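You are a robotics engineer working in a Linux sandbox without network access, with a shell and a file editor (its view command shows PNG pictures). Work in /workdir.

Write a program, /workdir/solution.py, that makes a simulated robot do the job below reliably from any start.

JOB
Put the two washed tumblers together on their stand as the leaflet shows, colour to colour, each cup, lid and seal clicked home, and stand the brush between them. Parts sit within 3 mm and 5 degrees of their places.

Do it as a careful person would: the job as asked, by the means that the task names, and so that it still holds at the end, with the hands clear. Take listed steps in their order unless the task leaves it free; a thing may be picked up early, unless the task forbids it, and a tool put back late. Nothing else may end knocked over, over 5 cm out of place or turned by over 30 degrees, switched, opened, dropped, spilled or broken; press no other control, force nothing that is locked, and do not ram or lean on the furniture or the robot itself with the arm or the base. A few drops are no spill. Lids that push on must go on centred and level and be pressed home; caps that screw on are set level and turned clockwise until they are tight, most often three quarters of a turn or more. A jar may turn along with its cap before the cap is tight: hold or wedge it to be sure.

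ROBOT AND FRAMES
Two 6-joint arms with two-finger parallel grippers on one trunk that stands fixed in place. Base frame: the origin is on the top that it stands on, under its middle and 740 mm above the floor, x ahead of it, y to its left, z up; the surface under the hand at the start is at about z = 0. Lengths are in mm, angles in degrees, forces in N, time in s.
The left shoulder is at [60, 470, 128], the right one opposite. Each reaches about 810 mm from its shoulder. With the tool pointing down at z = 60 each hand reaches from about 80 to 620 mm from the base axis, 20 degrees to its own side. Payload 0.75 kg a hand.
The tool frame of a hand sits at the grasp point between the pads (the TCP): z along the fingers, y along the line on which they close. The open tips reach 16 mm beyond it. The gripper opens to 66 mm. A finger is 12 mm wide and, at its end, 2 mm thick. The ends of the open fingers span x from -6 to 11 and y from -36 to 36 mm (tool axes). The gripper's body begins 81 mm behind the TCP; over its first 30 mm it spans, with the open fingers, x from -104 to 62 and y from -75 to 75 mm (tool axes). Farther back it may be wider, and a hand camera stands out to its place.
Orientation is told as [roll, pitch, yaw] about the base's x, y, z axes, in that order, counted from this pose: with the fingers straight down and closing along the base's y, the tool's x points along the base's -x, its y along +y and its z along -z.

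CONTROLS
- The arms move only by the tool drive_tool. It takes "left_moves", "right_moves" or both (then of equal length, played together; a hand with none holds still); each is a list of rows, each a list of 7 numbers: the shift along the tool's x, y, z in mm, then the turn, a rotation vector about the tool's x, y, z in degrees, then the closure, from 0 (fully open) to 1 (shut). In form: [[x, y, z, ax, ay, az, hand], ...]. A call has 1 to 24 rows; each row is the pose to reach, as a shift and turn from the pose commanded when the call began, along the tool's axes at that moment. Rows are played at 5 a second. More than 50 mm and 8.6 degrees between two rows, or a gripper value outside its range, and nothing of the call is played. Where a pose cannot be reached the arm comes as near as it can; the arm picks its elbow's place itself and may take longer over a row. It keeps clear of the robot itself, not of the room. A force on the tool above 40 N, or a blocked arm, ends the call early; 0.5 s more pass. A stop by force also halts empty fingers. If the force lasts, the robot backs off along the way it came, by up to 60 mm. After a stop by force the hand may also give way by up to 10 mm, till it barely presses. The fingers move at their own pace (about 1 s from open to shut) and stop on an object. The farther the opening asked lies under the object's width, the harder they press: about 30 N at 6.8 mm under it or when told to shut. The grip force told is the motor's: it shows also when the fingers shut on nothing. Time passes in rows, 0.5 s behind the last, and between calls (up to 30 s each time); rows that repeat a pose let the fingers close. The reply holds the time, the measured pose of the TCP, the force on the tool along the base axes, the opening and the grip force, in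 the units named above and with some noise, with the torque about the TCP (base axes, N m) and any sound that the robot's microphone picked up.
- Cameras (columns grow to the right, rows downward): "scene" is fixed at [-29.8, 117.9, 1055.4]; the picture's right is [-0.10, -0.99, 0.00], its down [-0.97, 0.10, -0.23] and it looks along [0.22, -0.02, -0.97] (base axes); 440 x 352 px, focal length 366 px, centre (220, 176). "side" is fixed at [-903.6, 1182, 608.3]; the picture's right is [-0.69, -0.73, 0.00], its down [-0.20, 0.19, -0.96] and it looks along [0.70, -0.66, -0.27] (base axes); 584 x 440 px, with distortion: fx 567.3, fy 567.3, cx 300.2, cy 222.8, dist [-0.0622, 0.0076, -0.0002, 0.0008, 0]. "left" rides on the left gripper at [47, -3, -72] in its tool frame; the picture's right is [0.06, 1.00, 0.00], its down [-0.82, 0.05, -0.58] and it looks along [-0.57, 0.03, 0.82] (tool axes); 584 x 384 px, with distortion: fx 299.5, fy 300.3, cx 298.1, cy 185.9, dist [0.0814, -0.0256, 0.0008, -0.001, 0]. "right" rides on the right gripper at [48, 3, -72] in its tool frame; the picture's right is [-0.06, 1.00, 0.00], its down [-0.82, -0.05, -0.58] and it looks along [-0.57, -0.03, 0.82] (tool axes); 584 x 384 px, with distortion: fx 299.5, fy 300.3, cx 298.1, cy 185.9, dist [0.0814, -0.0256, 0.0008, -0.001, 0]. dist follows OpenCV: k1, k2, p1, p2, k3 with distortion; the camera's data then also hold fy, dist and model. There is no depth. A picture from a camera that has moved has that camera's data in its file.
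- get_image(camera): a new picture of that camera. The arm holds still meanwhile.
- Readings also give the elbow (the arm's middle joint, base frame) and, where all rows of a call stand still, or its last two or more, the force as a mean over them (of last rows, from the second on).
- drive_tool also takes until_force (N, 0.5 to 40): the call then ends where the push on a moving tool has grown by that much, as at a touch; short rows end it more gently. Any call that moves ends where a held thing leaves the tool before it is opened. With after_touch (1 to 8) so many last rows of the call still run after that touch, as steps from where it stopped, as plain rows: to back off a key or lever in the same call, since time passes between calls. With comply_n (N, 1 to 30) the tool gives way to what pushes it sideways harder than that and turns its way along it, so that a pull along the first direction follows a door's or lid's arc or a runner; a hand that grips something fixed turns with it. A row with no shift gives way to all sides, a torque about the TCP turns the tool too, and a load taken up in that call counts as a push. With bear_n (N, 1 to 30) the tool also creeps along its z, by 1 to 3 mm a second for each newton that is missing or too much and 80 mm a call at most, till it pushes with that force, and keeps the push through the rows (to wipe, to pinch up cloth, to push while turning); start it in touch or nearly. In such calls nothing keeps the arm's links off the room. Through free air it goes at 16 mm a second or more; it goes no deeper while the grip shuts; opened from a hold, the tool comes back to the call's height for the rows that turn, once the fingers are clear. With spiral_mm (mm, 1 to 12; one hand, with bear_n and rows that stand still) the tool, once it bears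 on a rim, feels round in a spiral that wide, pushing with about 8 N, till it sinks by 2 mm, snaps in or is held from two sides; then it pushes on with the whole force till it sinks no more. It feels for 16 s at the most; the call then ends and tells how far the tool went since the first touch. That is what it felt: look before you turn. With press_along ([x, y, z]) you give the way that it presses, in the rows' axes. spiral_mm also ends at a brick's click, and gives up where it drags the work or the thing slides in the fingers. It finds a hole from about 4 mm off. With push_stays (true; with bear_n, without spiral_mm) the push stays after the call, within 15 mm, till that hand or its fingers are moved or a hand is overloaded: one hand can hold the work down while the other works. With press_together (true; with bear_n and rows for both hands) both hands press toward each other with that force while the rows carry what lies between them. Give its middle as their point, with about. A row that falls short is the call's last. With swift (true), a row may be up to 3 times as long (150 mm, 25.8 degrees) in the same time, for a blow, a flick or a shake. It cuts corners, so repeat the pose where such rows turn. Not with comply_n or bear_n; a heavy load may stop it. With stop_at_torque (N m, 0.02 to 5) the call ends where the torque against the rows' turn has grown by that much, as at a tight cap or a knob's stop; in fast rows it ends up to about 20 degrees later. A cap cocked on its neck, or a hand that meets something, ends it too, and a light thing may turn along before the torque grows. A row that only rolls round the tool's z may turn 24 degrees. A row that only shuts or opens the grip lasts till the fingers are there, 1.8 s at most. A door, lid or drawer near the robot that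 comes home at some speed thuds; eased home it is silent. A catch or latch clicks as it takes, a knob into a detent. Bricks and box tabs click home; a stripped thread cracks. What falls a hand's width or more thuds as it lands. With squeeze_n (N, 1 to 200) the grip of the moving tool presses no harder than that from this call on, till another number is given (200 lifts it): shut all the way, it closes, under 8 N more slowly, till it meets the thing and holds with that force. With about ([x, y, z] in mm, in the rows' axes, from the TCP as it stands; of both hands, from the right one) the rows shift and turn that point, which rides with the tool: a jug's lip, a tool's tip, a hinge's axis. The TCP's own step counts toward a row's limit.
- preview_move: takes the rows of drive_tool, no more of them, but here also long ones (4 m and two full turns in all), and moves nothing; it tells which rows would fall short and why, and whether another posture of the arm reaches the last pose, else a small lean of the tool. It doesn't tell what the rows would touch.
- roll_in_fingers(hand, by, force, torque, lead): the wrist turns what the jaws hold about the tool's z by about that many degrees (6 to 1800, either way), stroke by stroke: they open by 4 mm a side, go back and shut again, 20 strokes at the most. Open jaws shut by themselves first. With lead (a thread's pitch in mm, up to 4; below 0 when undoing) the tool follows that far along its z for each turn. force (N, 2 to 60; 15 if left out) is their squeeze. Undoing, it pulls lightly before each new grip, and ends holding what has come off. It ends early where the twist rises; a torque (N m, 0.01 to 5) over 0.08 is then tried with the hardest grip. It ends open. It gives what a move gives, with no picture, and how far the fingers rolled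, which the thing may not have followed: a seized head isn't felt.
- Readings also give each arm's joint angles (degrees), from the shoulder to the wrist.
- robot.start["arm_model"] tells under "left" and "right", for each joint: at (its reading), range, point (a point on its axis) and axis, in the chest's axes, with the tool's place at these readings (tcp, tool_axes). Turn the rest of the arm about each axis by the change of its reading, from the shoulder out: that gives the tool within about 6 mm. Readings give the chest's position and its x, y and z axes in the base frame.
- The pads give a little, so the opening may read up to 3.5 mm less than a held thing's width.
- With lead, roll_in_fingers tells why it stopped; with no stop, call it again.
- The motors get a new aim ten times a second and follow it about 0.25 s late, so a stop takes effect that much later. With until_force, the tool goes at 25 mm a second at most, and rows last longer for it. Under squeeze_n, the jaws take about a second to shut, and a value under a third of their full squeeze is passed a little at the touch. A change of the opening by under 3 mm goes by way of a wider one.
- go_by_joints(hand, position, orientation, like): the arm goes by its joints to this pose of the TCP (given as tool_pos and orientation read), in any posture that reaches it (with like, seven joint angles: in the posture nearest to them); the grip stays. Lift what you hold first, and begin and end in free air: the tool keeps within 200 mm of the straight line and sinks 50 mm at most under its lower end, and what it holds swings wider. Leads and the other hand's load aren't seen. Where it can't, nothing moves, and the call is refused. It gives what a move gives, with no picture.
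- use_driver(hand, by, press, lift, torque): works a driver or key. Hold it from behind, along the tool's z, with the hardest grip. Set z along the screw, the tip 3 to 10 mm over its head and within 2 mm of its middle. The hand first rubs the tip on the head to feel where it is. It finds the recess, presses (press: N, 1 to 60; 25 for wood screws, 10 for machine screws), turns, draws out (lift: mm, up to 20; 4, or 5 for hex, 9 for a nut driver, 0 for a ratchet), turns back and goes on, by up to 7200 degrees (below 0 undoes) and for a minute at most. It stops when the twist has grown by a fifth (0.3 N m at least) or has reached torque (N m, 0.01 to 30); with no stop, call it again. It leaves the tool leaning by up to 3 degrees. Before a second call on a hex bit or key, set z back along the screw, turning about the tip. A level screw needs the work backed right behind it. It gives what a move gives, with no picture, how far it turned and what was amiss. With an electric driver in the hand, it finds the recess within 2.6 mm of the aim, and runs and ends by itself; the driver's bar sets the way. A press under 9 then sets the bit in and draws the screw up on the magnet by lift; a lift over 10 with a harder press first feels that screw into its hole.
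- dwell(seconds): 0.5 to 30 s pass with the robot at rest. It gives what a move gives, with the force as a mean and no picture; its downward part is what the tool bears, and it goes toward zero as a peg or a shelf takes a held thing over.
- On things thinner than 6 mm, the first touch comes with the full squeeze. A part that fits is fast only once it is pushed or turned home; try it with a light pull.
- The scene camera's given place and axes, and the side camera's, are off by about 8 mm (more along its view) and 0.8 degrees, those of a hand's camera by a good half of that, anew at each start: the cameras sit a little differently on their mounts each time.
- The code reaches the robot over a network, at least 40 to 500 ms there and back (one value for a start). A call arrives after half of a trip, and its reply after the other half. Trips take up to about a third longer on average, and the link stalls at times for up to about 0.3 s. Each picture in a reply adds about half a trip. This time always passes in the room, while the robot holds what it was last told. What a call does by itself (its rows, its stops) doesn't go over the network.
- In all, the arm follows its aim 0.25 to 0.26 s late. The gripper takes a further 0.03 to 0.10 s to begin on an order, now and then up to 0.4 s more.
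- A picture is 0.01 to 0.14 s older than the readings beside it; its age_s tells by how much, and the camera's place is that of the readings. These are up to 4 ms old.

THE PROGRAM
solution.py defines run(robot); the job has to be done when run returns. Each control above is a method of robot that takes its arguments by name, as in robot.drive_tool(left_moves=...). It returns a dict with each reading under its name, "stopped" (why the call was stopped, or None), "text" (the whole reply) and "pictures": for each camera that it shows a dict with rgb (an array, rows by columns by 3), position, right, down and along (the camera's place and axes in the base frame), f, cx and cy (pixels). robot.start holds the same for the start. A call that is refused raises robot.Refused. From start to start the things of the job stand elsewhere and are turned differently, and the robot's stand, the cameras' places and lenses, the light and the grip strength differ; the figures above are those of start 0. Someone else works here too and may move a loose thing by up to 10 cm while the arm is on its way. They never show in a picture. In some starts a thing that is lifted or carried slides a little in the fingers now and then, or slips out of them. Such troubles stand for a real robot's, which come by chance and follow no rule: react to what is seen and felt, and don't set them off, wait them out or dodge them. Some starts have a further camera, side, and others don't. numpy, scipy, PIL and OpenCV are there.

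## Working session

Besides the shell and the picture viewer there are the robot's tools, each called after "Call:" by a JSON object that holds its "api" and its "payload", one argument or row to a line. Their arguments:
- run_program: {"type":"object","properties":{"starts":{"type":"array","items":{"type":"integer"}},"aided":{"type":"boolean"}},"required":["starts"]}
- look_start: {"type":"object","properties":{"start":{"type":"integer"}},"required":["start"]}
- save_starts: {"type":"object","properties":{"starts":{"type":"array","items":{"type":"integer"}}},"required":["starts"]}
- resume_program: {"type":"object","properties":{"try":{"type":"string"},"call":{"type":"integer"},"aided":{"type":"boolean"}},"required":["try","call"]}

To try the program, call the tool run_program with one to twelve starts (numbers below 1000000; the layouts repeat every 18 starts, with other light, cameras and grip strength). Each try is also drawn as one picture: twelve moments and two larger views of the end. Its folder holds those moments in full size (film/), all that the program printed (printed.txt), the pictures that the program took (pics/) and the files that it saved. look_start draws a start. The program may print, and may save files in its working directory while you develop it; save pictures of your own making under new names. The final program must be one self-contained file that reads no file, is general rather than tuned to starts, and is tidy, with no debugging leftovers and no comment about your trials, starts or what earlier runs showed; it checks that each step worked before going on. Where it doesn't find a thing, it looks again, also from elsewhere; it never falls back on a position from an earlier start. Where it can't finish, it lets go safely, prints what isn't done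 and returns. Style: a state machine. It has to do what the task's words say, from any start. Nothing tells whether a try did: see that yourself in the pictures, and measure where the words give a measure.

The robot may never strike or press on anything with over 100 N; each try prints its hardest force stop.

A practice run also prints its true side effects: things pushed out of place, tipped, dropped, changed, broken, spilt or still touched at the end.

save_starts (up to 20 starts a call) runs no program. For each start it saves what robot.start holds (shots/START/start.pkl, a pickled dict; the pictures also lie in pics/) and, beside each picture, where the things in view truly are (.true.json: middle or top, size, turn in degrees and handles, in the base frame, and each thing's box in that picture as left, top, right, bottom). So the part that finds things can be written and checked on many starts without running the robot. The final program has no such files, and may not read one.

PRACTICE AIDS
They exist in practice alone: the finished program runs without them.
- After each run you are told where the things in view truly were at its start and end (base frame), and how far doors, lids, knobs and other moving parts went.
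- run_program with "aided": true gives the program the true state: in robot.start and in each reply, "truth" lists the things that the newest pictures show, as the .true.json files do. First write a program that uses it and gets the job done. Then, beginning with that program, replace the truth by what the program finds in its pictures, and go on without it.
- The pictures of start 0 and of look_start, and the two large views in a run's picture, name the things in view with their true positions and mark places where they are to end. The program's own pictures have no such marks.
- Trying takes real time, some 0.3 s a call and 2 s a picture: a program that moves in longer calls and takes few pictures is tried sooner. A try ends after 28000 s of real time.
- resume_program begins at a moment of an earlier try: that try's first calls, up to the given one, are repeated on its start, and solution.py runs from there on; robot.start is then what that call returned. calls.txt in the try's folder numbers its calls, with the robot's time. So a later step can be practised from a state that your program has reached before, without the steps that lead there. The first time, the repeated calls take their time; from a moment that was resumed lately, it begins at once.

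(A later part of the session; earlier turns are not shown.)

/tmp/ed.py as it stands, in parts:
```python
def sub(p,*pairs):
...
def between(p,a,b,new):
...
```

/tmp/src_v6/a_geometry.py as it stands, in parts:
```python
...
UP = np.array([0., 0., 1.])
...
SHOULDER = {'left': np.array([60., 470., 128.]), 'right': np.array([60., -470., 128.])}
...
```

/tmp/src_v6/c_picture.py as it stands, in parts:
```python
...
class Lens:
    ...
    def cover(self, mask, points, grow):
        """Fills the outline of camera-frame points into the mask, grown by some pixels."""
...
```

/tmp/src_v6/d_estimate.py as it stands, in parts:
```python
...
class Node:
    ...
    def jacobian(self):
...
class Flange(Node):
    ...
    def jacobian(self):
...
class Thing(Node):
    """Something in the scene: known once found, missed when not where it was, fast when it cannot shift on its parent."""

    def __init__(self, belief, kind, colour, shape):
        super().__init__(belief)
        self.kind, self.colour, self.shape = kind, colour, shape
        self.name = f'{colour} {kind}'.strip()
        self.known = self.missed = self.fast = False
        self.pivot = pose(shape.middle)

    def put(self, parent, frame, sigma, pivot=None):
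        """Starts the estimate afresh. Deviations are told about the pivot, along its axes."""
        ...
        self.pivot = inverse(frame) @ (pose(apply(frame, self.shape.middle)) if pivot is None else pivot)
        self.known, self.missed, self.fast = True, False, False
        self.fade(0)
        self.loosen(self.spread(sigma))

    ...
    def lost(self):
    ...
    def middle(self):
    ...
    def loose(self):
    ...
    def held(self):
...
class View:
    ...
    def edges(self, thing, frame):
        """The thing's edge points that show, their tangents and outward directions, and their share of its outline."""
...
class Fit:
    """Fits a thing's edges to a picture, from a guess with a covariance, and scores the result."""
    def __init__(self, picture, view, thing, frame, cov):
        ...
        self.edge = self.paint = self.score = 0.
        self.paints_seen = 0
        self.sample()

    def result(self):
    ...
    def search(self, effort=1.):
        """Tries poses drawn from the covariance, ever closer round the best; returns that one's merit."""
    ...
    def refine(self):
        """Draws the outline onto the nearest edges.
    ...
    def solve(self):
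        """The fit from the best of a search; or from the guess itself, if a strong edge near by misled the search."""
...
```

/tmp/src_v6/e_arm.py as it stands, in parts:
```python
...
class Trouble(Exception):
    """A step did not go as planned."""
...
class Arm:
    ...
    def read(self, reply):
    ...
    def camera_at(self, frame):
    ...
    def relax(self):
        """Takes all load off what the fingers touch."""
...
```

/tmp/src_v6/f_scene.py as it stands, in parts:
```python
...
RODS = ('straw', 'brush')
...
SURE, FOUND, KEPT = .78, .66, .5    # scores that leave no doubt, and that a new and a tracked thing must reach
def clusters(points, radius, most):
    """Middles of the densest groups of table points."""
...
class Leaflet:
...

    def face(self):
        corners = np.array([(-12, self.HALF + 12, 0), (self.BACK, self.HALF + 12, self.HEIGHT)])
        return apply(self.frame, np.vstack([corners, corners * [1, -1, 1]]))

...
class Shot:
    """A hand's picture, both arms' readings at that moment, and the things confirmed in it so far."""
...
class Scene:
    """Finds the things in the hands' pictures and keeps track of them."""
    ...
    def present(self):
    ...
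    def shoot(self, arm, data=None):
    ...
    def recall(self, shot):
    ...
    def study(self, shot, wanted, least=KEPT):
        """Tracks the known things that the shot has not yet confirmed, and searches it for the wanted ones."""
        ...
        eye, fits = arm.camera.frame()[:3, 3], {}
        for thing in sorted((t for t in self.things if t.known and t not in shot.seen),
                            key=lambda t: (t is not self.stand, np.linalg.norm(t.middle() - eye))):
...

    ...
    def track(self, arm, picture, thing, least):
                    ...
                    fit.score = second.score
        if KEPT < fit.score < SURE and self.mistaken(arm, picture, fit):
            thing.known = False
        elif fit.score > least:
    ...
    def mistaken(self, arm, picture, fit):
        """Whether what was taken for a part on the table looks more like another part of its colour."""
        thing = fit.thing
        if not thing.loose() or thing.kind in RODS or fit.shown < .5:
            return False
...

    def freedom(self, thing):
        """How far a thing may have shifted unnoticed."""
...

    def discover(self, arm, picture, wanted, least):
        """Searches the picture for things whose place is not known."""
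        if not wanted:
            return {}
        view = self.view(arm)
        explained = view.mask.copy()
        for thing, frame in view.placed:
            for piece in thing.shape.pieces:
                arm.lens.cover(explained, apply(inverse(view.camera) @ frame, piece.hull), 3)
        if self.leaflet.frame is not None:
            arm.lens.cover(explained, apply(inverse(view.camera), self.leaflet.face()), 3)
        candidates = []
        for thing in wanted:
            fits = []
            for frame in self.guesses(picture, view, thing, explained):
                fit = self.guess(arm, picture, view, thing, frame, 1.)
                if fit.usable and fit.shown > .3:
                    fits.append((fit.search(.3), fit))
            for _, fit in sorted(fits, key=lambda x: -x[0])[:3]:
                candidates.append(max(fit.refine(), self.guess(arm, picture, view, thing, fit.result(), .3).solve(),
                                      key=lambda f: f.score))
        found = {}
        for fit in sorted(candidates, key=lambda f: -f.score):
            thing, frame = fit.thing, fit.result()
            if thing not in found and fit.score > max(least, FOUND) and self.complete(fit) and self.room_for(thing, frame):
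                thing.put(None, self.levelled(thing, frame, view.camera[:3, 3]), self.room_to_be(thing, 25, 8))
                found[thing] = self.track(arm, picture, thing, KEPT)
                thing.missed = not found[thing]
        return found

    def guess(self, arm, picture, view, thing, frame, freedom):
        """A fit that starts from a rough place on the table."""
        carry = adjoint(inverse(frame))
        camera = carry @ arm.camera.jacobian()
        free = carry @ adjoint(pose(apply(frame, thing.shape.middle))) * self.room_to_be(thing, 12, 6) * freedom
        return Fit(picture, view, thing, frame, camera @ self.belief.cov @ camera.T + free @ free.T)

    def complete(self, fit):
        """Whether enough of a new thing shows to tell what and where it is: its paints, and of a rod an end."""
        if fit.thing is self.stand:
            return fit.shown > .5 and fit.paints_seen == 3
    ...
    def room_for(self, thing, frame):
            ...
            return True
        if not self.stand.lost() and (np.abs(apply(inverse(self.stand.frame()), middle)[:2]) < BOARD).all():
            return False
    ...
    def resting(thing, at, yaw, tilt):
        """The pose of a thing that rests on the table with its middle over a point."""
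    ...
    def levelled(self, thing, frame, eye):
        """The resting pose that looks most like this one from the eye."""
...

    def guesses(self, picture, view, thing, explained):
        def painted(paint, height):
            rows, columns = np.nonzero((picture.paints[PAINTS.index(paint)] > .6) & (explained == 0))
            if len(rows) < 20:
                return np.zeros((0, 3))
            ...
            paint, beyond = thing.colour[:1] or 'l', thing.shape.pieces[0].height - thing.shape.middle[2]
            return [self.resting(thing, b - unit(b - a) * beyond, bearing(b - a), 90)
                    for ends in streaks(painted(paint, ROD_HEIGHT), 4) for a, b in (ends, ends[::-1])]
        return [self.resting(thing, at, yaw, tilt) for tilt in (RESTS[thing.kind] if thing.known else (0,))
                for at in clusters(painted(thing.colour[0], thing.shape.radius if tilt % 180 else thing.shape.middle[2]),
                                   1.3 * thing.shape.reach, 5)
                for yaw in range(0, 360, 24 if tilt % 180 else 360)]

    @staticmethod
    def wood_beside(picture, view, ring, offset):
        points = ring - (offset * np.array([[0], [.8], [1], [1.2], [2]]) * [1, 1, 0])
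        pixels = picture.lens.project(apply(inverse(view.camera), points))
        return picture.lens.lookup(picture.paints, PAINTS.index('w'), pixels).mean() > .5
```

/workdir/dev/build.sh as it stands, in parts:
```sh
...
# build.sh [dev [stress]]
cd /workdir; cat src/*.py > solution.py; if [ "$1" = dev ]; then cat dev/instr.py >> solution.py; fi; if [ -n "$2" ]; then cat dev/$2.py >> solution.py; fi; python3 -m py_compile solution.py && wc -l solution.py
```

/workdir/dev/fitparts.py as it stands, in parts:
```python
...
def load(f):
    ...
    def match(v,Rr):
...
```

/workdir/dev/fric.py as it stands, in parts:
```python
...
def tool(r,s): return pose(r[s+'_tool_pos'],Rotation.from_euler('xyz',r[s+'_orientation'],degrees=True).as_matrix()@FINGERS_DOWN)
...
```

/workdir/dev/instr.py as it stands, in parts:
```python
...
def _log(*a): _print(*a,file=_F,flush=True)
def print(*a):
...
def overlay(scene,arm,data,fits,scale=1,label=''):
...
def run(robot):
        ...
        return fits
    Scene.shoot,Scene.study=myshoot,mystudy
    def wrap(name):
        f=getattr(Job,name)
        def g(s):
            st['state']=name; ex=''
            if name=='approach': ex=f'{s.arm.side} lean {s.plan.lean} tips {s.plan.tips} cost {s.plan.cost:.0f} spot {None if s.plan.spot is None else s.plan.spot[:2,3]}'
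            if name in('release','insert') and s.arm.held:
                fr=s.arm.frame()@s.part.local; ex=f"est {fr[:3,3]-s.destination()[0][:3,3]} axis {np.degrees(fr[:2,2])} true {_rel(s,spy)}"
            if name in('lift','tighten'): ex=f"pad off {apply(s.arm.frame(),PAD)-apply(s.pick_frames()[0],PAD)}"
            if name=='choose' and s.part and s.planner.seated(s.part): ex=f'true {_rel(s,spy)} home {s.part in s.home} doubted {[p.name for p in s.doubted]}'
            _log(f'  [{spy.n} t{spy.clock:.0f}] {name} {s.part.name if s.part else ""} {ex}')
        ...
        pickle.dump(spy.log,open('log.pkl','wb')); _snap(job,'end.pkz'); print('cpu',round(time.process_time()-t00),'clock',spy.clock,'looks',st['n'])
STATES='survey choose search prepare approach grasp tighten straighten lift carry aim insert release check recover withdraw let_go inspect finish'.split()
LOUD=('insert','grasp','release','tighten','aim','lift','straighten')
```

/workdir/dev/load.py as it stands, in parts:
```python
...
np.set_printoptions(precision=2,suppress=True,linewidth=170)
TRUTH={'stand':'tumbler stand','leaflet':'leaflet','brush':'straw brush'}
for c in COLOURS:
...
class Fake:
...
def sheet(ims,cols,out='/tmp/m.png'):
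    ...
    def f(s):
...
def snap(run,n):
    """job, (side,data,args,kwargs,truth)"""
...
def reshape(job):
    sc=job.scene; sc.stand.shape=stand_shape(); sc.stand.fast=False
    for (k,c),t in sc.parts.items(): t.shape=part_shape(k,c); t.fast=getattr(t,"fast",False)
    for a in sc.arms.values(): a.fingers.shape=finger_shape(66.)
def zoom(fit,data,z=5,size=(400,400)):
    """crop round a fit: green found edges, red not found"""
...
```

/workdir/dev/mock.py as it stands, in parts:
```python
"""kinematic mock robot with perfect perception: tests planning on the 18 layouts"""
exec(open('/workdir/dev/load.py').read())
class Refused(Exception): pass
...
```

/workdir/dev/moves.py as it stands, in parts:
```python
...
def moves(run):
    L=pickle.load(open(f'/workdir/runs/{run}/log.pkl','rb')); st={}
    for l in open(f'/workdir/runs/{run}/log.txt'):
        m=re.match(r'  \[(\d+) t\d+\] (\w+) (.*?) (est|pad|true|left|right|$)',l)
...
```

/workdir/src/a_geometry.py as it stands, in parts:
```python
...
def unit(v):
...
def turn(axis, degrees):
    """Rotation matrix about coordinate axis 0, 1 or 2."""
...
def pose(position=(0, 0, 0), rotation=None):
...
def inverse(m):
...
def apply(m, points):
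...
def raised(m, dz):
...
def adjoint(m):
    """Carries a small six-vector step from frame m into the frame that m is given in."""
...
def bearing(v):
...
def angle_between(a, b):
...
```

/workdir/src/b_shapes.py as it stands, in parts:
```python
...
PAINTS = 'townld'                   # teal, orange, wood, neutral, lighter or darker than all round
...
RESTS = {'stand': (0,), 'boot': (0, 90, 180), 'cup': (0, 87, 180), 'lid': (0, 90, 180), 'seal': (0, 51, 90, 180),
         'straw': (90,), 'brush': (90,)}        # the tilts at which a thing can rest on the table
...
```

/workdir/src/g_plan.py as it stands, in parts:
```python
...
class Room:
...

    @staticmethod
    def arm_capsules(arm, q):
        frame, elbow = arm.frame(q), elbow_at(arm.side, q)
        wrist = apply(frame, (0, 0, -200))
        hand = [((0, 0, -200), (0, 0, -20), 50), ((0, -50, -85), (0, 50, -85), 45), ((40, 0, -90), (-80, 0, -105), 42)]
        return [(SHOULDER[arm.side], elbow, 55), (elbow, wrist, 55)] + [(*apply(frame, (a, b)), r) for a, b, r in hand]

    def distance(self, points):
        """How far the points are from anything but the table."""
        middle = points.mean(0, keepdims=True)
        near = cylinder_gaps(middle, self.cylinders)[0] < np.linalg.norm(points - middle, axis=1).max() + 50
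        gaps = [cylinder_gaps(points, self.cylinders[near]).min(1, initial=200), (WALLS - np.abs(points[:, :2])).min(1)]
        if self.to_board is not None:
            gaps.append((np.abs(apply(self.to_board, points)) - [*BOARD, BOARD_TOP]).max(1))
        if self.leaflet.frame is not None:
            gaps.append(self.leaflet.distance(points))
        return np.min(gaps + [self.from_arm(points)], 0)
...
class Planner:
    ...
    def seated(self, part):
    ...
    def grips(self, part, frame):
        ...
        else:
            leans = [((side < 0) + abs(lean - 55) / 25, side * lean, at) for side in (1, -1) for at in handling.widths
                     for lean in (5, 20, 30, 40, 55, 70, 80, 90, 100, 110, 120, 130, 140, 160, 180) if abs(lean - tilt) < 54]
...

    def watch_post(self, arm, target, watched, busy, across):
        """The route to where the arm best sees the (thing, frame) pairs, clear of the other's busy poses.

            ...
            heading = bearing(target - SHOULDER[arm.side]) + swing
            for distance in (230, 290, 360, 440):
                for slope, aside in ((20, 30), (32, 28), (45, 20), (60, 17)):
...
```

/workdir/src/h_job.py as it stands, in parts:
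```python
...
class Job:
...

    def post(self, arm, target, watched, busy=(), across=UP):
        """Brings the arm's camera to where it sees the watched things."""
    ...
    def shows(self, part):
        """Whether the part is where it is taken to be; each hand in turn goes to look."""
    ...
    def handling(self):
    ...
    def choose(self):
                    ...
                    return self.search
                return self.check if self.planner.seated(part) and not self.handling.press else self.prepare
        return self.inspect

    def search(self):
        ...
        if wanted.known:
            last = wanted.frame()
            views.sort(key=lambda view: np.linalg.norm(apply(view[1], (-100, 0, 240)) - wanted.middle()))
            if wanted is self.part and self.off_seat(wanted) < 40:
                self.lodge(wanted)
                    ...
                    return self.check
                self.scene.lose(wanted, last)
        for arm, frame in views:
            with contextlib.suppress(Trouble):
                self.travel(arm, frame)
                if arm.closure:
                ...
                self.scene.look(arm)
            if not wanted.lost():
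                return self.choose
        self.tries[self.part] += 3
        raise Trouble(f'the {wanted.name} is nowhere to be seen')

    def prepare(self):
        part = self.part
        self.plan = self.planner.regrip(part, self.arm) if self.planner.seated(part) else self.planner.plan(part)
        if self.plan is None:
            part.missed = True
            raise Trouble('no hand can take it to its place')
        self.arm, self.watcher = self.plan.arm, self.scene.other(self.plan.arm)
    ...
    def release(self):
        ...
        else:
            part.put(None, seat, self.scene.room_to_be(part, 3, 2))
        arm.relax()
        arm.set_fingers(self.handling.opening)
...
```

```bash
cd /workdir && cat > /tmp/e2.py <<'E'
exec(open('dev/ed.py').read())
sub('src/g_plan.py',("abs(lean - 55) / 25","abs(lean - min(tilt, 55)) / 25"))
sub('src/d_estimate.py',
('''    """Something in the scene: known once found, missed when not where it was, fast when it cannot shift on its parent."""
''','''    """Something in the scene.

    It is known once found, missed when not where it was, fast when it cannot shift on its parent,
    and stray when it has fallen and may lie anyhow.
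    """
'''),
("self.known = self.missed = self.fast = False","self.known = self.missed = self.fast = self.stray = False"),
("        self.known, self.missed, self.fast = True, False, False\n","        self.known, self.missed, self.fast, self.stray = True, False, False, self.stray and parent is None\n"),
("        self.paints_seen = 0\n","        self.paints_seen, self.propped = 0, False\n"))
p='src/f_scene.py'
sub(p,
("""    def face(self):
        corners = np.array([(-12, self.HALF + 12, 0), (self.BACK, self.HALF + 12, self.HEIGHT)])
""","""    def face(self, foot=(-12, 0)):
        corners = np.array([(foot[0], self.HALF + 12, foot[1]), (self.BACK, self.HALF + 12, self.HEIGHT)])
"""),
("if t.known and t not in shot.seen),","if t.known and not (t.stray and t.missed) and t not in shot.seen),"),
("""        if KEPT < fit.score < SURE and self.mistaken(arm, picture, fit):
""","""        if thing.stray and fit.score < SURE and fit.shown > .5 and fit.scale > .75:
            other = max(self.candidates(arm, picture, thing, None), key=self.merit, default=fit)
            if other.score > max(fit.score + .1, FOUND):
                self.adopt(other)
                fit = self.fit(arm, picture, view, thing, thing.frame()).solve()
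        if KEPT < fit.score < SURE and self.mistaken(arm, picture, fit):
"""),
("        if not thing.loose() or thing.kind in RODS or fit.shown < .5:","        if not thing.loose() or thing.stray or thing.kind in RODS or fit.shown < .5:"))
between(p,"    @staticmethod\n    def room_to_be","    def freedom",'''    @staticmethod
    def room_to_be(thing, shift, twist, propped=False):
        """Deviations of a thing on the table, or propped on something. A rod may lie on its rest, beside it or half on it."""
        lift, tilt = (10, 9) if propped else (6, 2) if thing.kind in RODS else (.3, .1)
        return np.array([shift, shift, lift, tilt, tilt, max(twist, tilt)])

    def lose(self, thing, frame):
        """The thing is gone from where it was last; it is first to be sought on what is below."""
        at = apply(frame, thing.shape.middle)
        tops = [other.frame()[2, 3] + other.shape.height for other in self.present()
                if other is not thing and other.kind not in RODS and np.linalg.norm((other.middle() - at)[:2]) < 30]
        thing.put(None, raised(self.resting(thing, at, 0, RESTS[thing.kind][0]), max(tops, default=0)),
                  self.room_to_be(thing, 10, 5))
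        thing.missed = thing.stray = True

''')
between(p,"    def discover(","    def complete(",'''    def discover(self, arm, picture, wanted, least):
        """Searches the picture for things whose place is not known."""
        found = {}
        candidates = [fit for thing in wanted for fit in self.candidates(arm, picture, thing, self.explained(arm, thing))]
        for fit in sorted(candidates, key=self.merit, reverse=True):
            thing = fit.thing
            if thing not in found and fit.score > max(least, FOUND) and self.room_for(thing, fit.result()):
                self.adopt(fit)
                found[thing] = self.track(arm, picture, thing, KEPT)
                thing.missed = not found[thing]
        return found

    def explained(self, arm, wanted):
        """The pixels in which a thing is not to be sought. A stray may lie on things of another colour."""
        view = self.view(arm)
        for thing, frame in view.placed:
            for piece in thing.shape.pieces:
                if not wanted.stray or isinstance(piece, Turned) and wanted.colour[:1] in piece.paints:
                    arm.lens.cover(view.mask, apply(inverse(view.camera) @ frame, piece.hull), 3)
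        if self.leaflet.frame is not None:
            face = self.leaflet.face((9, 25)) if wanted.stray else self.leaflet.face()
            arm.lens.cover(view.mask, apply(inverse(view.camera), face), 3)
        return view.mask

    def candidates(self, arm, picture, thing, explained):
        """The best fits of a thing where its paint is unexplained; of a stray also where it was last."""
        view, found = self.view(arm, without=thing), []
        for propped in (False, True)[:1 + thing.stray]:
            if all(fit.score < .9 for fit in found):
                fits = [self.guess(arm, picture, view, thing, frame, 1., propped)
                        for frame in self.guesses(picture, view, thing, explained, propped)]
                fits = sorted((fit for fit in fits if fit.usable and fit.shown > .3), key=lambda fit: -fit.search(.3))
                for fit in fits[:3 + 5 * propped]:
                    again = self.guess(arm, picture, view, thing, fit.refine().result(), .3 + .2 * propped, propped).solve()
                    found += filter(self.complete, [max(fit, again, key=self.merit)])
        return found

    @staticmethod
    def merit(fit):
        """A free pose always fits a little better than one that rests on the table."""
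        return fit.score - .07 * fit.propped

    def adopt(self, fit):
        thing, frame = fit.thing, fit.result()
        thing.put(None, frame if fit.propped else self.levelled(thing, frame, fit.view.camera[:3, 3]),
                  self.room_to_be(thing, 25, 8, fit.propped))

    def guess(self, arm, picture, view, thing, frame, freedom, propped=False):
        """A fit that starts from a rough place."""
        carry = adjoint(inverse(frame))
        camera = carry @ arm.camera.jacobian()
        free = carry @ adjoint(pose(apply(frame, thing.shape.middle))) * self.room_to_be(thing, 12, 6, propped) * freedom
        fit = Fit(picture, view, thing, frame, camera @ self.belief.cov @ camera.T + free @ free.T)
        fit.propped = propped
        return fit

''')
sub(p,
("""        if not self.stand.lost() and (np.abs(""","""        if thing.stray:
            behind = self.leaflet.frame is not None and self.leaflet.distance(middle[None])[0] < -3
            return not behind and all(np.linalg.norm(other.middle() - middle) > 15
                                      for other in self.present() if other is not thing and other.colour == thing.colour)
        if not self.stand.lost() and (np.abs("""),
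("""    def guesses(self, picture, view, thing, explained):
        def painted(paint, height):
            rows, columns = np.nonzero((picture.paints[PAINTS.index(paint)] > .6) & (explained == 0))
""","""    def guesses(self, picture, view, thing, explained, propped):
        def painted(paint, height):
            rows, columns = np.nonzero((picture.paints[PAINTS.index(paint)] > .6) & (explained == 0))
"""))
between(p,"            return [self.resting(thing, b - unit","    @staticmethod\n    def wood_beside",'''            return [self.resting(thing, b - unit(b - a) * beyond, bearing(b - a), 90)
                    for ends in streaks(painted(paint, ROD_HEIGHT), 4) for a, b in (ends, ends[::-1])] + [thing.frame()] * propped

        def sites(height):
            return clusters(painted(thing.colour[0], height), 1.3 * thing.shape.reach, 5) + [thing.middle()] * thing.stray

        if propped:
            return [pose(at, turn(2, yaw) @ turn(1, tilt)) @ pose(-thing.shape.middle) for at in sites(thing.shape.radius + 4)
                    for tilt, step in ((0, 360), (25, 60), (50, 36), (75, 30), (105, 30), (130, 36), (155, 60), (180, 360))
                    for yaw in range(0, 360, step)]
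        return [self.resting(thing, at, yaw, tilt) for tilt in (RESTS[thing.kind] if thing.known else (0,))
                for at in sites(thing.shape.radius if tilt % 180 else thing.shape.middle[2])
                for yaw in range(0, 360, 24 if tilt % 180 else 360)]

''')
sub(p,("self.candidates(arm, picture, thing, None)","self.candidates(arm, picture, thing, 1)"))
sub('dev/load.py',('t.fast=getattr(t,"fast",False)','t.fast=getattr(t,"fast",False); t.stray=getattr(t,"stray",False)'),("sc.stand.fast=False","sc.stand.fast=sc.stand.stray=False"))
E
python /tmp/e2.py && cat > dev/strays.py <<'E'
"""offline: rediscover dropped parts in recorded pictures. strays.py RUN... (env SHOW=1: sheet of fits)"""
exec(open('/workdir/dev/load.py').read())
import re
ims=[]
def cases(run):
    txt=open(f'/workdir/runs/{run}/log.txt').read().split('\n'); cur=None; out=[]
    for l in txt:
        m=re.match(r'!! (\w+) \((.*?)\): (dev drop|.*left the tool.*|it does not show in the fingers)',l)
        if m: cur=cur or {}; cur[m[2]]=0
        m=re.match(r'\s+\[\d+ t\d+\] lift (.*?) pad',l)
        if m and cur: cur.pop(m[1],None)
        m=re.match(r'\s+look (\d+) ',l)
        if m and cur:
            for name in cur: out.append((int(m[1]),name))
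    return out
for run in sys.argv[1:]:
    done={}
    for n,name in cases(run):
        if done.get(name,0)>=int(os.environ.get('MOST',7)): continue
        job,(side,data,_,_,truth)=snap(run,n); reshape(job); sc=job.scene; arm=sc.arms[side]; t=[x for x in sc.things if x.name==name][0]
        if t.held() or TRUTH[name] not in truth: continue
        tr=truth[TRUTH[name]]; bias=sc.stand.middle()-truth['tumbler stand']['centre']; bias[2]=0
        sc.lose(t,pose(np.array(tr['centre'])+[25,-20,100])); sh=sc.shoot(arm,data); sc.recall(sh)
        view=sc.view(arm,without=t); c=np.array(tr['centre'])+bias; shown=view.edges(t,pose(c-t.shape.middle))[3]
        if shown<.3 and not os.environ.get('ALL'): continue
        done[name]=done.get(name,0)+1
        t0=time.time(); fits=sc.study(sh,[t]); dt=time.time()-t0; f=fits.get(t)
        head=f'{run} {n} {name} true z{tr["centre"][2]:.0f} t{tr["tilt"]} shown {shown:.2f} d{np.linalg.norm(c-view.camera[:3,3]):.0f} {dt:.1f}s'
        if not f: print(head,'-' if shown<.6 else 'NOT FOUND',flush=True); continue
        e=t.middle()-c; tilt=angle_between(t.frame()[:3,2],UP); dtl=abs(tilt-tr['tilt']) if t.kind not in RODS else abs(abs(tilt-90)-abs(tr['tilt']-90))
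        print(head,f'score {f.score:.2f} err {np.round(e)} tilt {tilt:.0f}','WRONG' if np.linalg.norm(e)>12 or dtl>12 else '',flush=True)
        if os.environ.get('SHOW'): ims.append(zoom(f,data,6,(300,300)))
if ims: sheet(ims[:30],6)
E
export OMP_NUM_THREADS=1; (python dev/strays.py 025_start{48,49,50,51,52,53} > /tmp/s1.txt 2>&1 & python dev/strays.py 025_start{54,55,56,57,58,59} > /tmp/s2.txt 2>&1; wait); cat /tmp/s1.txt /tmp/s2.txt | sed 's/025_start//'
```

```text
48 26 teal cup true z28 t87 shown 1.00 d385 0.8s score 0.91 err [ 0. -1. -0.] tilt 87 
48 27 teal cup true z28 t87 shown 0.36 d140 2.0s -
48 50 orange lid true z11 t180 shown 1.00 d362 3.6s score 0.90 err [ 0. -0. -0.] tilt 180 
48 51 orange lid true z11 t180 shown 0.65 d104 3.0s score 0.81 err [-0. -2. -0.] tilt 180 
48 66 teal seal true z10 t180 shown 0.95 d438 2.1s score 0.88 err [-2. -0. -1.] tilt 180 
48 67 teal seal true z10 t180 shown 1.00 d112 1.6s score 0.98 err [-1.  0. -0.] tilt 180 
48 82 orange seal true z15 t138 shown 1.00 d440 4.8s score 0.81 err [ 11.  12. -16.] tilt 138 WRONG
48 83 orange seal true z15 t138 shown 1.00 d437 2.0s score 0.90 err [ 4. -0. -3.] tilt 51 WRONG
48 85 orange seal true z15 t138 shown 0.55 d371 6.2s score 0.78 err [-111.   88.   -3.] tilt 52 WRONG
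48 86 orange seal true z15 t138 shown 1.00 d360 1.5s score 0.91 err [ 3. -1. -3.] tilt 51 WRONG
48 90 orange seal true z15 t138 shown 1.00 d399 1.6s score 0.90 err [ 4.  1. -3.] tilt 51 WRONG
48 100 teal straw true z20 t101 shown 1.00 d335 0.6s score 0.88 err [-7.  1. -5.] tilt 90 
48 106 orange seal true z15 t138 shown 0.71 d413 4.5s score 1.00 err [ 2. -7. -5.] tilt 138 
48 108 orange seal true z15 t138 shown 0.67 d414 4.3s score 0.94 err [ 2. -7. -5.] tilt 138 
49 12 teal boot true z15 t0 shown 0.56 d315 1.8s score 0.79 err [  5.  -0. -13.] tilt 149 WRONG
49 13 teal boot true z15 t0 shown 1.00 d128 0.7s score 0.96 err [-1. -1.  0.] tilt 0 
49 36 orange cup true z28 t87 shown 0.58 d389 3.5s -
49 37 orange cup true z28 t87 shown 0.65 d464 2.9s NOT FOUND
49 38 orange cup true z28 t87 shown 1.00 d380 1.4s score 0.93 err [-1.  1. -0.] tilt 87 
49 39 orange cup true z28 t87 shown 1.00 d381 1.4s score 0.93 err [-2.  1. -0.] tilt 87 
49 40 orange cup true z28 t87 shown 1.00 d381 1.4s score 0.90 err [-2.  1. -0.] tilt 87 
49 41 orange cup true z28 t87 shown 1.00 d380 1.3s score 0.93 err [-1.  1. -0.] tilt 87 
49 42 orange cup true z28 t87 shown 1.00 d380 1.1s score 0.90 err [-1.  1. -0.] tilt 87 
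49 45 teal lid true z11 t180 shown 1.00 d334 1.6s score 1.00 err [-2.  0. -5.] tilt 9 WRONG
49 46 teal lid true z11 t180 shown 1.00 d139 2.6s score 0.85 err [-2.  0.  0.] tilt 180 
49 47 teal lid true z11 t180 shown 1.00 d337 2.2s score 1.00 err [-2.  0. -5.] tilt 9 WRONG
49 48 teal lid true z11 t180 shown 1.00 d139 2.9s score 0.90 err [-2.  0.  0.] tilt 180 
49 49 teal lid true z11 t180 shown 1.00 d337 2.1s score 1.00 err [-2.  0. -4.] tilt 10 WRONG
49 50 teal lid true z11 t180 shown 1.00 d139 2.8s score 0.89 err [-2.  0.  0.] tilt 180 
49 51 teal lid true z11 t180 shown 1.00 d336 2.0s score 1.00 err [-2.  0. -4.] tilt 9 WRONG
49 57 brush true z22 t78 shown 1.00 d314 0.6s score 0.89 err [ 1. -2.  2.] tilt 88 
50 19 orange boot true z30 t42 shown 0.67 d434 3.5s score 0.88 err [  7. -11. -16.] tilt 134 WRONG
50 21 orange boot true z30 t42 shown 1.00 d355 4.5s score 0.97 err [-2.  2. -4.] tilt 28 WRONG
50 22 orange boot true z30 t42 shown 0.84 d440 3.6s score 0.86 err [ 11. -29. -32.] tilt 97 WRONG
50 23 orange boot true z30 t42 shown 0.63 d394 3.7s score 0.94 err [ 10.   1. -11.] tilt 133 WRONG
50 24 orange boot true z30 t42 shown 1.00 d352 4.6s score 0.83 err [  1.  -0. -10.] tilt 147 WRONG
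50 25 orange boot true z30 t42 shown 0.48 d364 3.4s score 0.78 err [ 51. -22.  -0.] tilt 90 WRONG
50 26 orange boot true z30 t42 shown 0.98 d423 3.8s score 0.92 err [-2. -0.  1.] tilt 138 WRONG
50 71 brush true z17 t81 shown 0.62 d452 0.6s NOT FOUND
50 72 brush true z17 t81 shown 0.56 d451 0.6s -
50 74 brush true z17 t81 shown 0.46 d427 0.7s -
50 76 brush true z17 t81 shown 1.00 d380 0.9s score 0.95 err [-1. -2.  3.] tilt 83 
50 78 brush true z17 t81 shown 1.00 d373 1.2s score 0.97 err [-1. -1.  2.] tilt 83 
50 79 brush true z17 t81 shown 1.00 d160 0.6s NOT FOUND
51 14 teal boot true z33 t12 shown 0.60 d289 3.0s score 0.77 err [ 1. -2. -0.] tilt 14 
51 15 teal boot true z33 t12 shown 0.88 d226 2.2s score 0.95 err [-1. -1.  0.] tilt 12 
51 16 teal boot true z33 t12 shown 0.91 d298 1.4s score 0.88 err [  7.   9. -24.] tilt 163 WRONG
51 17 teal boot true z33 t12 shown 0.85 d227 3.1s score 0.92 err [-1.  1. -0.] tilt 12 
51 18 teal boot true z33 t12 shown 0.91 d299 1.3s score 0.86 err [  8.   9. -24.] tilt 163 WRONG
51 19 teal boot true z33 t12 shown 0.91 d299 1.4s score 0.91 err [  4.  12. -22.] tilt 157 WRONG
51 20 teal boot true z33 t12 shown 0.86 d226 3.0s score 0.92 err [-1.  0. -0.] tilt 12 
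51 33 orange boot true z15 t0 shown 1.00 d374 1.1s score 0.98 err [ 3. -0.  0.] tilt 180 WRONG
51 34 orange boot true z15 t0 shown 0.98 d130 1.1s score 0.95 err [2. 1. 0.] tilt 0 
51 49 orange lid true z11 t0 shown 0.85 d345 4.5s score 0.76 err [ 1. -1. -1.] tilt 3 
51 50 orange lid true z11 t0 shown 1.00 d127 1.4s score 0.99 err [-0. -1.  0.] tilt 0 
51 60 orange seal true z23 t139 shown 1.00 d346 4.8s score 0.85 err [  4.  -3. -15.] tilt 139 WRONG
51 61 orange seal true z23 t139 shown 0.83 d416 5.3s score 0.74 err [ 16. -14. -25.] tilt 54 WRONG
51 62 orange seal true z23 t139 shown 1.00 d342 5.2s score 0.89 err [ 33.   3. -35.] tilt 99 WRONG
51 65 orange seal true z23 t139 shown 1.00 d311 4.0s score 0.83 err [  2.  -9. -21.] tilt 60 WRONG
51 68 orange seal true z23 t139 shown 0.98 d301 4.2s score 0.93 err [-2. -1. -2.] tilt 138 
51 70 orange seal true z23 t139 shown 1.00 d733 3.5s score 0.93 err [ 17. -45. -21.] tilt 145 WRONG
51 71 orange seal true z23 t139 shown 0.75 d730 3.8s score 0.66 err [-33. 371.   7.] tilt 46 WRONG
52 19 orange boot true z29 t90 shown 0.77 d293 3.7s score 0.81 err [-0.  1.  1.] tilt 90 
52 20 orange boot true z29 t90 shown 0.53 d136 1.8s -
52 66 teal seal true z10 t0 shown 1.00 d352 0.6s score 0.93 err [-0. -0. -1.] tilt 0 
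52 67 teal seal true z10 t0 shown 1.00 d116 0.9s score 0.97 err [-0.  2. -0.] tilt 0 
53 26 teal cup true z53 t0 shown 0.99 d312 0.6s score 0.89 err [ 0.  0. -0.] tilt 0 
53 27 teal cup true z53 t0 shown 0.61 d153 3.9s NOT FOUND
53 73 teal straw true z4 t90 shown 0.69 d391 0.5s score 0.82 err [-1. -3.  6.] tilt 88 
53 74 teal straw true z4 t90 shown 1.00 d178 0.3s score 0.94 err [-1. -2.  4.] tilt 89 
54 40 teal lid true z11 t0 shown 1.00 d354 0.5s score 1.00 err [ 2.  1. -0.] tilt 0 
54 41 teal lid true z11 t0 shown 1.00 d133 0.6s score 0.99 err [ 2.  1. -0.] tilt 0 
54 58 teal seal true z10 t0 shown 1.00 d346 1.4s score 0.89 err [ 3.  1. -1.] tilt 0 
54 59 teal seal true z10 t0 shown 1.00 d131 0.8s score 1.00 err [ 3.  2. -0.] tilt 0 
55 19 orange boot true z15 t0 shown 0.90 d402 0.5s score 0.99 err [-0. -1.  0.] tilt 0 
55 20 orange boot true z15 t0 shown 0.97 d139 0.8s score 0.97 err [-1.  1.  0.] tilt 180 WRONG
55 28 teal cup true z28 t87 shown 0.68 d392 0.6s score 0.96 err [-0.  0. -0.] tilt 87 
55 29 teal cup true z28 t87 shown 0.85 d167 0.8s score 0.96 err [ 0.  0. -0.] tilt 87 
55 44 teal lid true z11 t0 shown 0.93 d372 0.6s score 0.92 err [-1. -0. -0.] tilt 0 
55 45 teal lid true z11 t0 shown 1.00 d132 2.7s score 0.88 err [-0. -0.  0.] tilt 0 
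55 103 brush true z14 t97 shown 1.00 d354 0.3s score 0.91 err [ 3.  2. -9.] tilt 94 
56 40 teal lid true z18 t165 shown 1.00 d441 2.2s score 0.79 err [  5.  -9. -10.] tilt 164 WRONG
56 42 teal lid true z18 t165 shown 1.00 d441 2.0s score 0.87 err [  1. -10. -11.] tilt 165 WRONG
56 45 teal lid true z18 t165 shown 0.93 d354 2.0s score 0.98 err [ 1.  0. -4.] tilt 9 WRONG
56 46 teal lid true z18 t165 shown 0.90 d122 3.1s score 0.91 err [-1. -0.  0.] tilt 166 
56 47 teal lid true z18 t165 shown 1.00 d334 2.3s score 0.97 err [ 1. -0. -4.] tilt 18 WRONG
56 48 teal lid true z18 t165 shown 0.93 d124 3.1s score 0.89 err [-1. -0.  0.] tilt 166 
56 49 teal lid true z18 t165 shown 1.00 d333 1.9s score 1.00 err [ 1.  0. -5.] tilt 19 WRONG
56 72 orange straw true z4 t90 shown 1.00 d375 0.3s score 0.96 err [-1. -2.  3.] tilt 88 
56 73 orange straw true z4 t90 shown 0.97 d178 0.3s score 0.99 err [-1. -1.  2.] tilt 89 
57 40 teal lid true z11 t0 shown 1.00 d365 0.5s score 0.98 err [ 2.  1. -0.] tilt 0 
57 41 teal lid true z11 t0 shown 0.75 d123 0.8s score 0.97 err [1. 0. 0.] tilt 0 
57 59 teal seal true z10 t0 shown 1.00 d453 0.7s score 1.00 err [ 1.  1. -1.] tilt 0 
57 60 teal seal true z10 t0 shown 1.00 d121 1.1s score 0.98 err [ 1.  1. -0.] tilt 0 
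57 68 orange seal true z12 t53 shown 1.00 d344 5.1s score 0.86 err [-0. -1. -0.] tilt 51 
57 69 orange seal true z12 t53 shown 1.00 d124 2.1s score 0.95 err [ 0. -1. -0.] tilt 51 
57 70 orange seal true z12 t53 shown 1.00 d346 4.7s score 0.81 err [-0. -1. -0.] tilt 51 
57 71 orange seal true z12 t53 shown 1.00 d123 1.9s score 0.94 err [ 0. -0. -0.] tilt 51 
57 72 orange seal true z12 t53 shown 1.00 d344 5.5s score 0.86 err [-0. -1. -0.] tilt 51 
57 73 orange seal true z12 t53 shown 1.00 d140 2.4s score 1.00 err [ 0. -1. -0.] tilt 51 
57 81 teal straw true z23 t90 shown 0.99 d337 0.3s score 0.94 err [-0. -0. -4.] tilt 89 
57 108 brush true z19 t90 shown 1.00 d323 0.4s score 0.90 err [-1. -0.  0.] tilt 91 
57 109 brush true z19 t90 shown 1.00 d130 0.6s NOT FOUND
58 26 teal cup true z28 t87 shown 1.00 d366 0.6s score 0.92 err [ 1. -0. -0.] tilt 87 
58 27 teal cup true z28 t87 shown 1.00 d158 2.6s score 0.89 err [ 1.  0. -0.] tilt 87 
58 99 brush true z15 t83 shown 1.00 d341 0.4s score 0.97 err [-1. -1. -6.] tilt 86 
58 100 brush true z15 t83 shown 0.94 d172 1.0s score 0.75 err [-26.  -6.  13.] tilt 82 WRONG
58 101 brush true z15 t83 shown 1.00 d341 0.4s score 0.92 err [-1. -1. -6.] tilt 86 
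58 102 brush true z15 t83 shown 0.94 d172 0.8s score 0.81 err [12.  3.  6.] tilt 75 WRONG
58 103 brush true z15 t83 shown 1.00 d341 0.4s score 0.93 err [-0. -1. -9.] tilt 87 
58 104 brush true z15 t83 shown 0.93 d171 0.9s score 0.88 err [-12.  -3.   9.] tilt 81 WRONG
59 52 orange lid true z11 t180 shown 0.54 d363 5.4s -
59 53 orange lid true z11 t180 shown 1.00 d361 1.3s score 0.92 err [ 1.  0. -0.] tilt 180 
59 54 orange lid true z11 t180 shown 0.83 d124 1.3s score 0.92 err [ 1. -0.  0.] tilt 180 
59 55 orange lid true z11 t180 shown 1.00 d359 4.3s score 0.86 err [ 2.  0. -0.] tilt 180 
59 56 orange lid true z11 t180 shown 0.85 d123 1.3s score 0.95 err [ 1. -0.  0.] tilt 180 
59 57 orange lid true z11 t180 shown 1.00 d356 4.9s score 0.91 err [ 2.  0. -0.] tilt 180 
59 58 orange lid true z11 t180 shown 0.82 d121 1.2s score 0.97 err [ 1. -0.  0.] tilt 180 
59 76 teal straw true z4 t90 shown 0.41 d357 0.5s score 0.87 err [ 3. -4. 11.] tilt 90 
```

```bash
cd /workdir && cat > /tmp/e3.py <<'E'
exec(open('dev/ed.py').read())
p='src/f_scene.py'
between(p,"        if thing.stray and fit.score < SURE","        if KEPT < fit.score < SURE and","")
between(p,"    @staticmethod\n    def merit","    def adopt(",'''    def examine(self, thing, shots):
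        """Settles how a stray lies: of the poses that any shot suggests, it has the one that they all bear out best.

        Each edge found speaks for a pose and each one missing against it. A free pose always fits a little better.
        """
        poses = [fit for shot in shots for fit in self.candidates(shot.arm, self.recall(shot), thing)
                 if fit.score > KEPT and self.room_for(thing, fit.result())]
        support, clear = np.zeros((2, len(poses)))
        for shot in shots:
            picture, view = self.recall(shot), self.view(shot.arm, without=thing)
            fits = [self.guess(shot.arm, picture, view, thing, fit.result(), .3, fit.propped).solve() for fit in poses]
            support += [len(fit.points) * (max(fit.score, .3) - .6 - .05 * fit.propped) for fit in fits]
            clear += [fit.score > FOUND and fit.shown > .4 for fit in fits]
        thing.missed = not (clear > 1).any()
        if thing.missed:
            thing.mirages.append(thing.middle())
            return False
        self.adopt(poses[np.argmax(np.where(clear > 1, support, -np.inf))])
        for shot in shots:
            self.track(shot.arm, self.recall(shot), thing, KEPT)
        thing.missed = False
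        return True

''')
sub(p,("key=self.merit, reverse=True","key=lambda fit: -fit.score"),("max(fit, again, key=self.merit)","max(fit, again, key=lambda fit: fit.score)"),
("self.candidates(arm, picture, thing, self.explained(arm, thing))]","self.candidates(arm, picture, thing)]"),
("def candidates(self, arm, picture, thing, explained):","def candidates(self, arm, picture, thing):"),
("        view, found = self.view(arm, without=thing), []\n","        view, explained, found = self.view(arm, without=thing), self.explained(arm, thing), []\n"),
("""        for propped in (False, True)[:1 + thing.stray]:
            if all(fit.score < .9 for fit in found):
                fits = [self.guess(arm, picture, view, thing, frame, 1., propped)
                        for frame in self.guesses(picture, view, thing, explained, propped)]
                fits = sorted((fit for fit in fits if fit.usable and fit.shown > .3), key=lambda fit: -fit.search(.3))
                for fit in fits[:3 + 5 * propped]:
                    again = self.guess(arm, picture, view, thing, fit.refine().result(), .3 + .2 * propped, propped).solve()
                    found += filter(self.complete, [max(fit, again, key=lambda fit: fit.score)])
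        return found
""","""        for propped in (False, True)[:1 + thing.stray]:
            fits = [self.guess(arm, picture, view, thing, frame, 1., propped)
                    for frame in self.guesses(picture, view, thing, explained, propped)]
            fits = sorted((fit for fit in fits if fit.usable and fit.shown > .3), key=lambda fit: -fit.search(.3))
            for fit in fits[:3 + 3 * thing.stray + 4 * propped]:
                again = self.guess(arm, picture, view, thing, fit.refine().result(), .3 + .2 * propped, propped).solve()
                found.append(max(fit, again, key=lambda fit: fit.score))
        return found
"""),
("fit.score > max(least, FOUND) and self.room_for(thing, fit.result()):","fit.score > max(least, FOUND) and self.complete(fit) and self.room_for(thing, fit.result()):"),
("""        view = self.view(arm)
        for thing, frame in view.placed:
            for piece""","""        view = self.view(arm, without=wanted)
        for thing, frame in view.placed:
            for piece"""),
("RESTS[thing.kind] if thing.known else (0,)","RESTS[thing.kind] if thing.stray else (0,)"),
("""            return not behind and all(np.linalg.norm(other.middle() - middle) > 15
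                                      for other in self.present() if other is not thing and other.colour == thing.colour)
""","""            alike = [other.middle() for other in self.present() if other is not thing and other.colour == thing.colour]
            return not behind and all(np.linalg.norm(taken - middle) > 15 for taken in alike + thing.mirages)
"""),
("        thing.missed = thing.stray = True\n","        thing.missed, thing.stray, thing.mirages = True, True, []\n"))
sub('src/d_estimate.py',("        self.pivot = pose(shape.middle)\n","        self.pivot = pose(shape.middle)\n        self.mirages = []           # places where it seemed to be, and was not\n"))
sub('src/g_plan.py',("def watch_post(self, arm, target, watched, busy, across):","def watch_post(self, arm, target, watched, busy, across, close):"),
("for distance in (230, 290, 360, 440):","for distance in (170, 230, 290, 360, 440)[not close:]:"))
sub('src/h_job.py',("busy=(), across=UP):","busy=(), across=UP, close=False):"),("busy, across)\n        if legs:","busy, across, close)\n        if legs:"),
("""                return self.check if self.planner.seated(part) and not self.handling.press else self.prepare
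""","""                if part.stray:
                    return self.examine
                return self.check if self.planner.seated(part) and not self.handling.press else self.prepare
"""),
("""            last = wanted.frame()
""","""            last = wanted.frame()
            wanted.stray |= wanted is self.part and self.tries[wanted] > 2
"""),
("""                self.scene.lose(wanted, last)
""","""                self.scene.lose(wanted, last)
                if self.shows(wanted):
                    return self.examine
"""),
("""            if not wanted.lost():
                return self.choose
        self.tries[self.part] += 3
""","""            if not wanted.lost():
                return self.examine if wanted.stray else self.choose
        self.tries[self.part] += 3
        wanted.mirages = []
"""),
("""    def prepare(self):
""",'''    def examine(self):
        """Looks at a fallen part from several sides, to learn how it lies."""
        part, arms = self.part, self.scene.arms.values()
        shots = [self.scene.shoot(arm) for arm in arms]
        arm = min(arms, key=lambda arm: np.linalg.norm(part.middle() - SHOULDER[arm.side]))
        for _ in range(2):
            sight = part.middle() - arm.camera_at(arm.frame())[:3, 3]
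            self.post(arm, part.middle(), [(part, part.frame())], across=sight, close=True)
            shots.append(self.scene.shoot(arm))
        if not self.scene.examine(part, shots):
            raise Trouble('what looked like it is something else')
        return self.prepare

    def prepare(self):
'''),
("""            part.missed = True
            raise Trouble('it is not where it was')""","""            part.missed = not part.stray
            raise Trouble('it is not where it was')"""),
("""            part.put(None, seat, self.scene.room_to_be(part, 3, 2))
        arm.relax()""","""            part.put(None, seat, self.scene.room_to_be(part, 3, 2))
        arm.relax()"""))
sub('dev/load.py',('t.stray=getattr(t,"stray",False)','t.stray=getattr(t,"stray",False); t.mirages=[]'),("sc.stand.fast=sc.stand.stray=False","sc.stand.fast=sc.stand.stray=False; sc.stand.mirages=[]"))
sub('dev/instr.py',("'survey choose search prepare","'survey choose search examine prepare"),
("    Scene.shoot,Scene.study=myshoot,mystudy\n","""    Scene.shoot,Scene.study=myshoot,mystudy
    examine=Scene.examine
    def myexamine(scene,t,shots):
        t0=time.process_time(); ok=examine(scene,t,shots); tr=spy.truth.get(TRUTH[t.name]); st_=spy.truth.get('tumbler stand')
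        for shot in shots:
            scene.recall(shot); cv2.imwrite(f'ov_{shot.n:03d}.jpg',overlay(scene,shot.arm,shot.data,{},1,f'{shot.n} {shot.arm.side} examine {t.name}'),[1,92])
        e=tr and st_ and f"err {np.round(t.middle()-tr['centre']-(scene.stand.middle()-st_['centre'])*[1,1,0])} true z{tr['centre'][2]} t{tr['tilt']}"
        _log(f'    EXAMINED {[s.n for s in shots]} {t.name} {ok} {time.process_time()-t0:.0f}s at {np.round(t.middle())} tilt {angle_between(t.frame()[:3,2],UP):.0f} {e}'); return ok
    Scene.examine=myexamine
"""))
E
python /tmp/e3.py && cat > dev/exam.py <<'E'
"""offline: exam.py RUN:name:n1,n2,.. ..."""
exec(open('/workdir/dev/load.py').read())
ims=[]
for a in sys.argv[1:]:
    run,name,ns=a.split(':'); ns=list(map(int,ns.split(','))); name=name.replace('_',' '); run=run if 'start' in run else '025_start'+run
    job,(side,data,_,_,truth)=snap(run,ns[-1]); reshape(job); sc=job.scene; t=[x for x in sc.things if x.name==name][0]; shots=[]
    for n in ns:
        j,(side,data,_,_,_)=snap(run,n); sh=j.scene.shoot(j.scene.arms[side],data)
        shots.append(Shot(sc.arms[side],data,{sc.arms[a.side]:q for a,q in sh.readings.items()},set()))
    tr=truth[TRUTH[name]]; bias=sc.stand.middle()-truth['tumbler stand']['centre']; bias[2]=0; c=np.array(tr['centre'])+bias
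    if not os.environ.get('KEEP'): sc.lose(t,pose(c+[12,-10,100])@pose(-t.shape.middle)); t.missed=False
    t0=time.time(); ok=sc.examine(t,shots)
    print(a,ok,f'{time.time()-t0:.0f}s true z{c[2]:.0f} t{tr["tilt"]} err',np.round(t.middle()-c),f'tilt {angle_between(t.frame()[:3,2],UP):.0f}',flush=True)
    for sh in shots:
        pic=sc.recall(sh); f=sc.fit(sh.arm,pic,sc.view(sh.arm),t,t.frame())
        if f.usable: ims.append(zoom(f.refine(),sh.data,6,(300,300)))
if ims: sheet(ims[:24],6)
E
export OMP_NUM_THREADS=1; (python dev/exam.py 48:orange_seal:82,86,106 48:orange_lid:50,51 49:teal_boot:12,13 49:teal_lid:45,46 50:orange_boot:21,23,26 51:teal_boot:15,16 51:orange_boot:33,34 > /tmp/s1.txt 2>&1 &  python dev/exam.py 51:orange_seal:60,65,68 55:orange_boot:19,20 56:teal_lid:45,46 58:brush:99,100 57:orange_seal:68,69 59:orange_lid:53,54 53:teal_cup:26,27 > /tmp/s2.txt 2>&1; wait); cat /tmp/s1.txt /tmp/s2.txt
```

```text
48:orange_seal:82,86,106 False 13s true z15 t138 err [ 12. -10.  -6.] tilt 0
48:orange_lid:50,51 True 9s true z11 t180 err [-0. -1. -0.] tilt 180
49:teal_boot:12,13 True 6s true z15 t0 err [-1. -0.  0.] tilt 0
49:teal_lid:45,46 True 6s true z11 t180 err [-2.  0.  0.] tilt 180
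50:orange_boot:21,23,26 True 15s true z30 t42 err [-1.  1. -0.] tilt 43
51:teal_boot:15,16 True 5s true z33 t12 err [-1. -0. -0.] tilt 12
51:orange_boot:33,34 True 8s true z15 t0 err [2. 1. 0.] tilt 0
51:orange_seal:60,65,68 True 16s true z23 t139 err [-3. -2. -2.] tilt 138
55:orange_boot:19,20 True 8s true z15 t0 err [-1. -0.  0.] tilt 0
56:teal_lid:45,46 True 7s true z18 t165 err [-1. -0.  0.] tilt 165
58:brush:99,100 False 3s true z15 t83 err [ 12. -10.   0.] tilt 90
57:orange_seal:68,69 True 12s true z12 t53 err [ 0. -1. -0.] tilt 51
59:orange_lid:53,54 True 11s true z11 t180 err [ 1. -0.  0.] tilt 180
53:teal_cup:26,27 True 7s true z53 t0 err [ 0.  1. -0.] tilt 0
```

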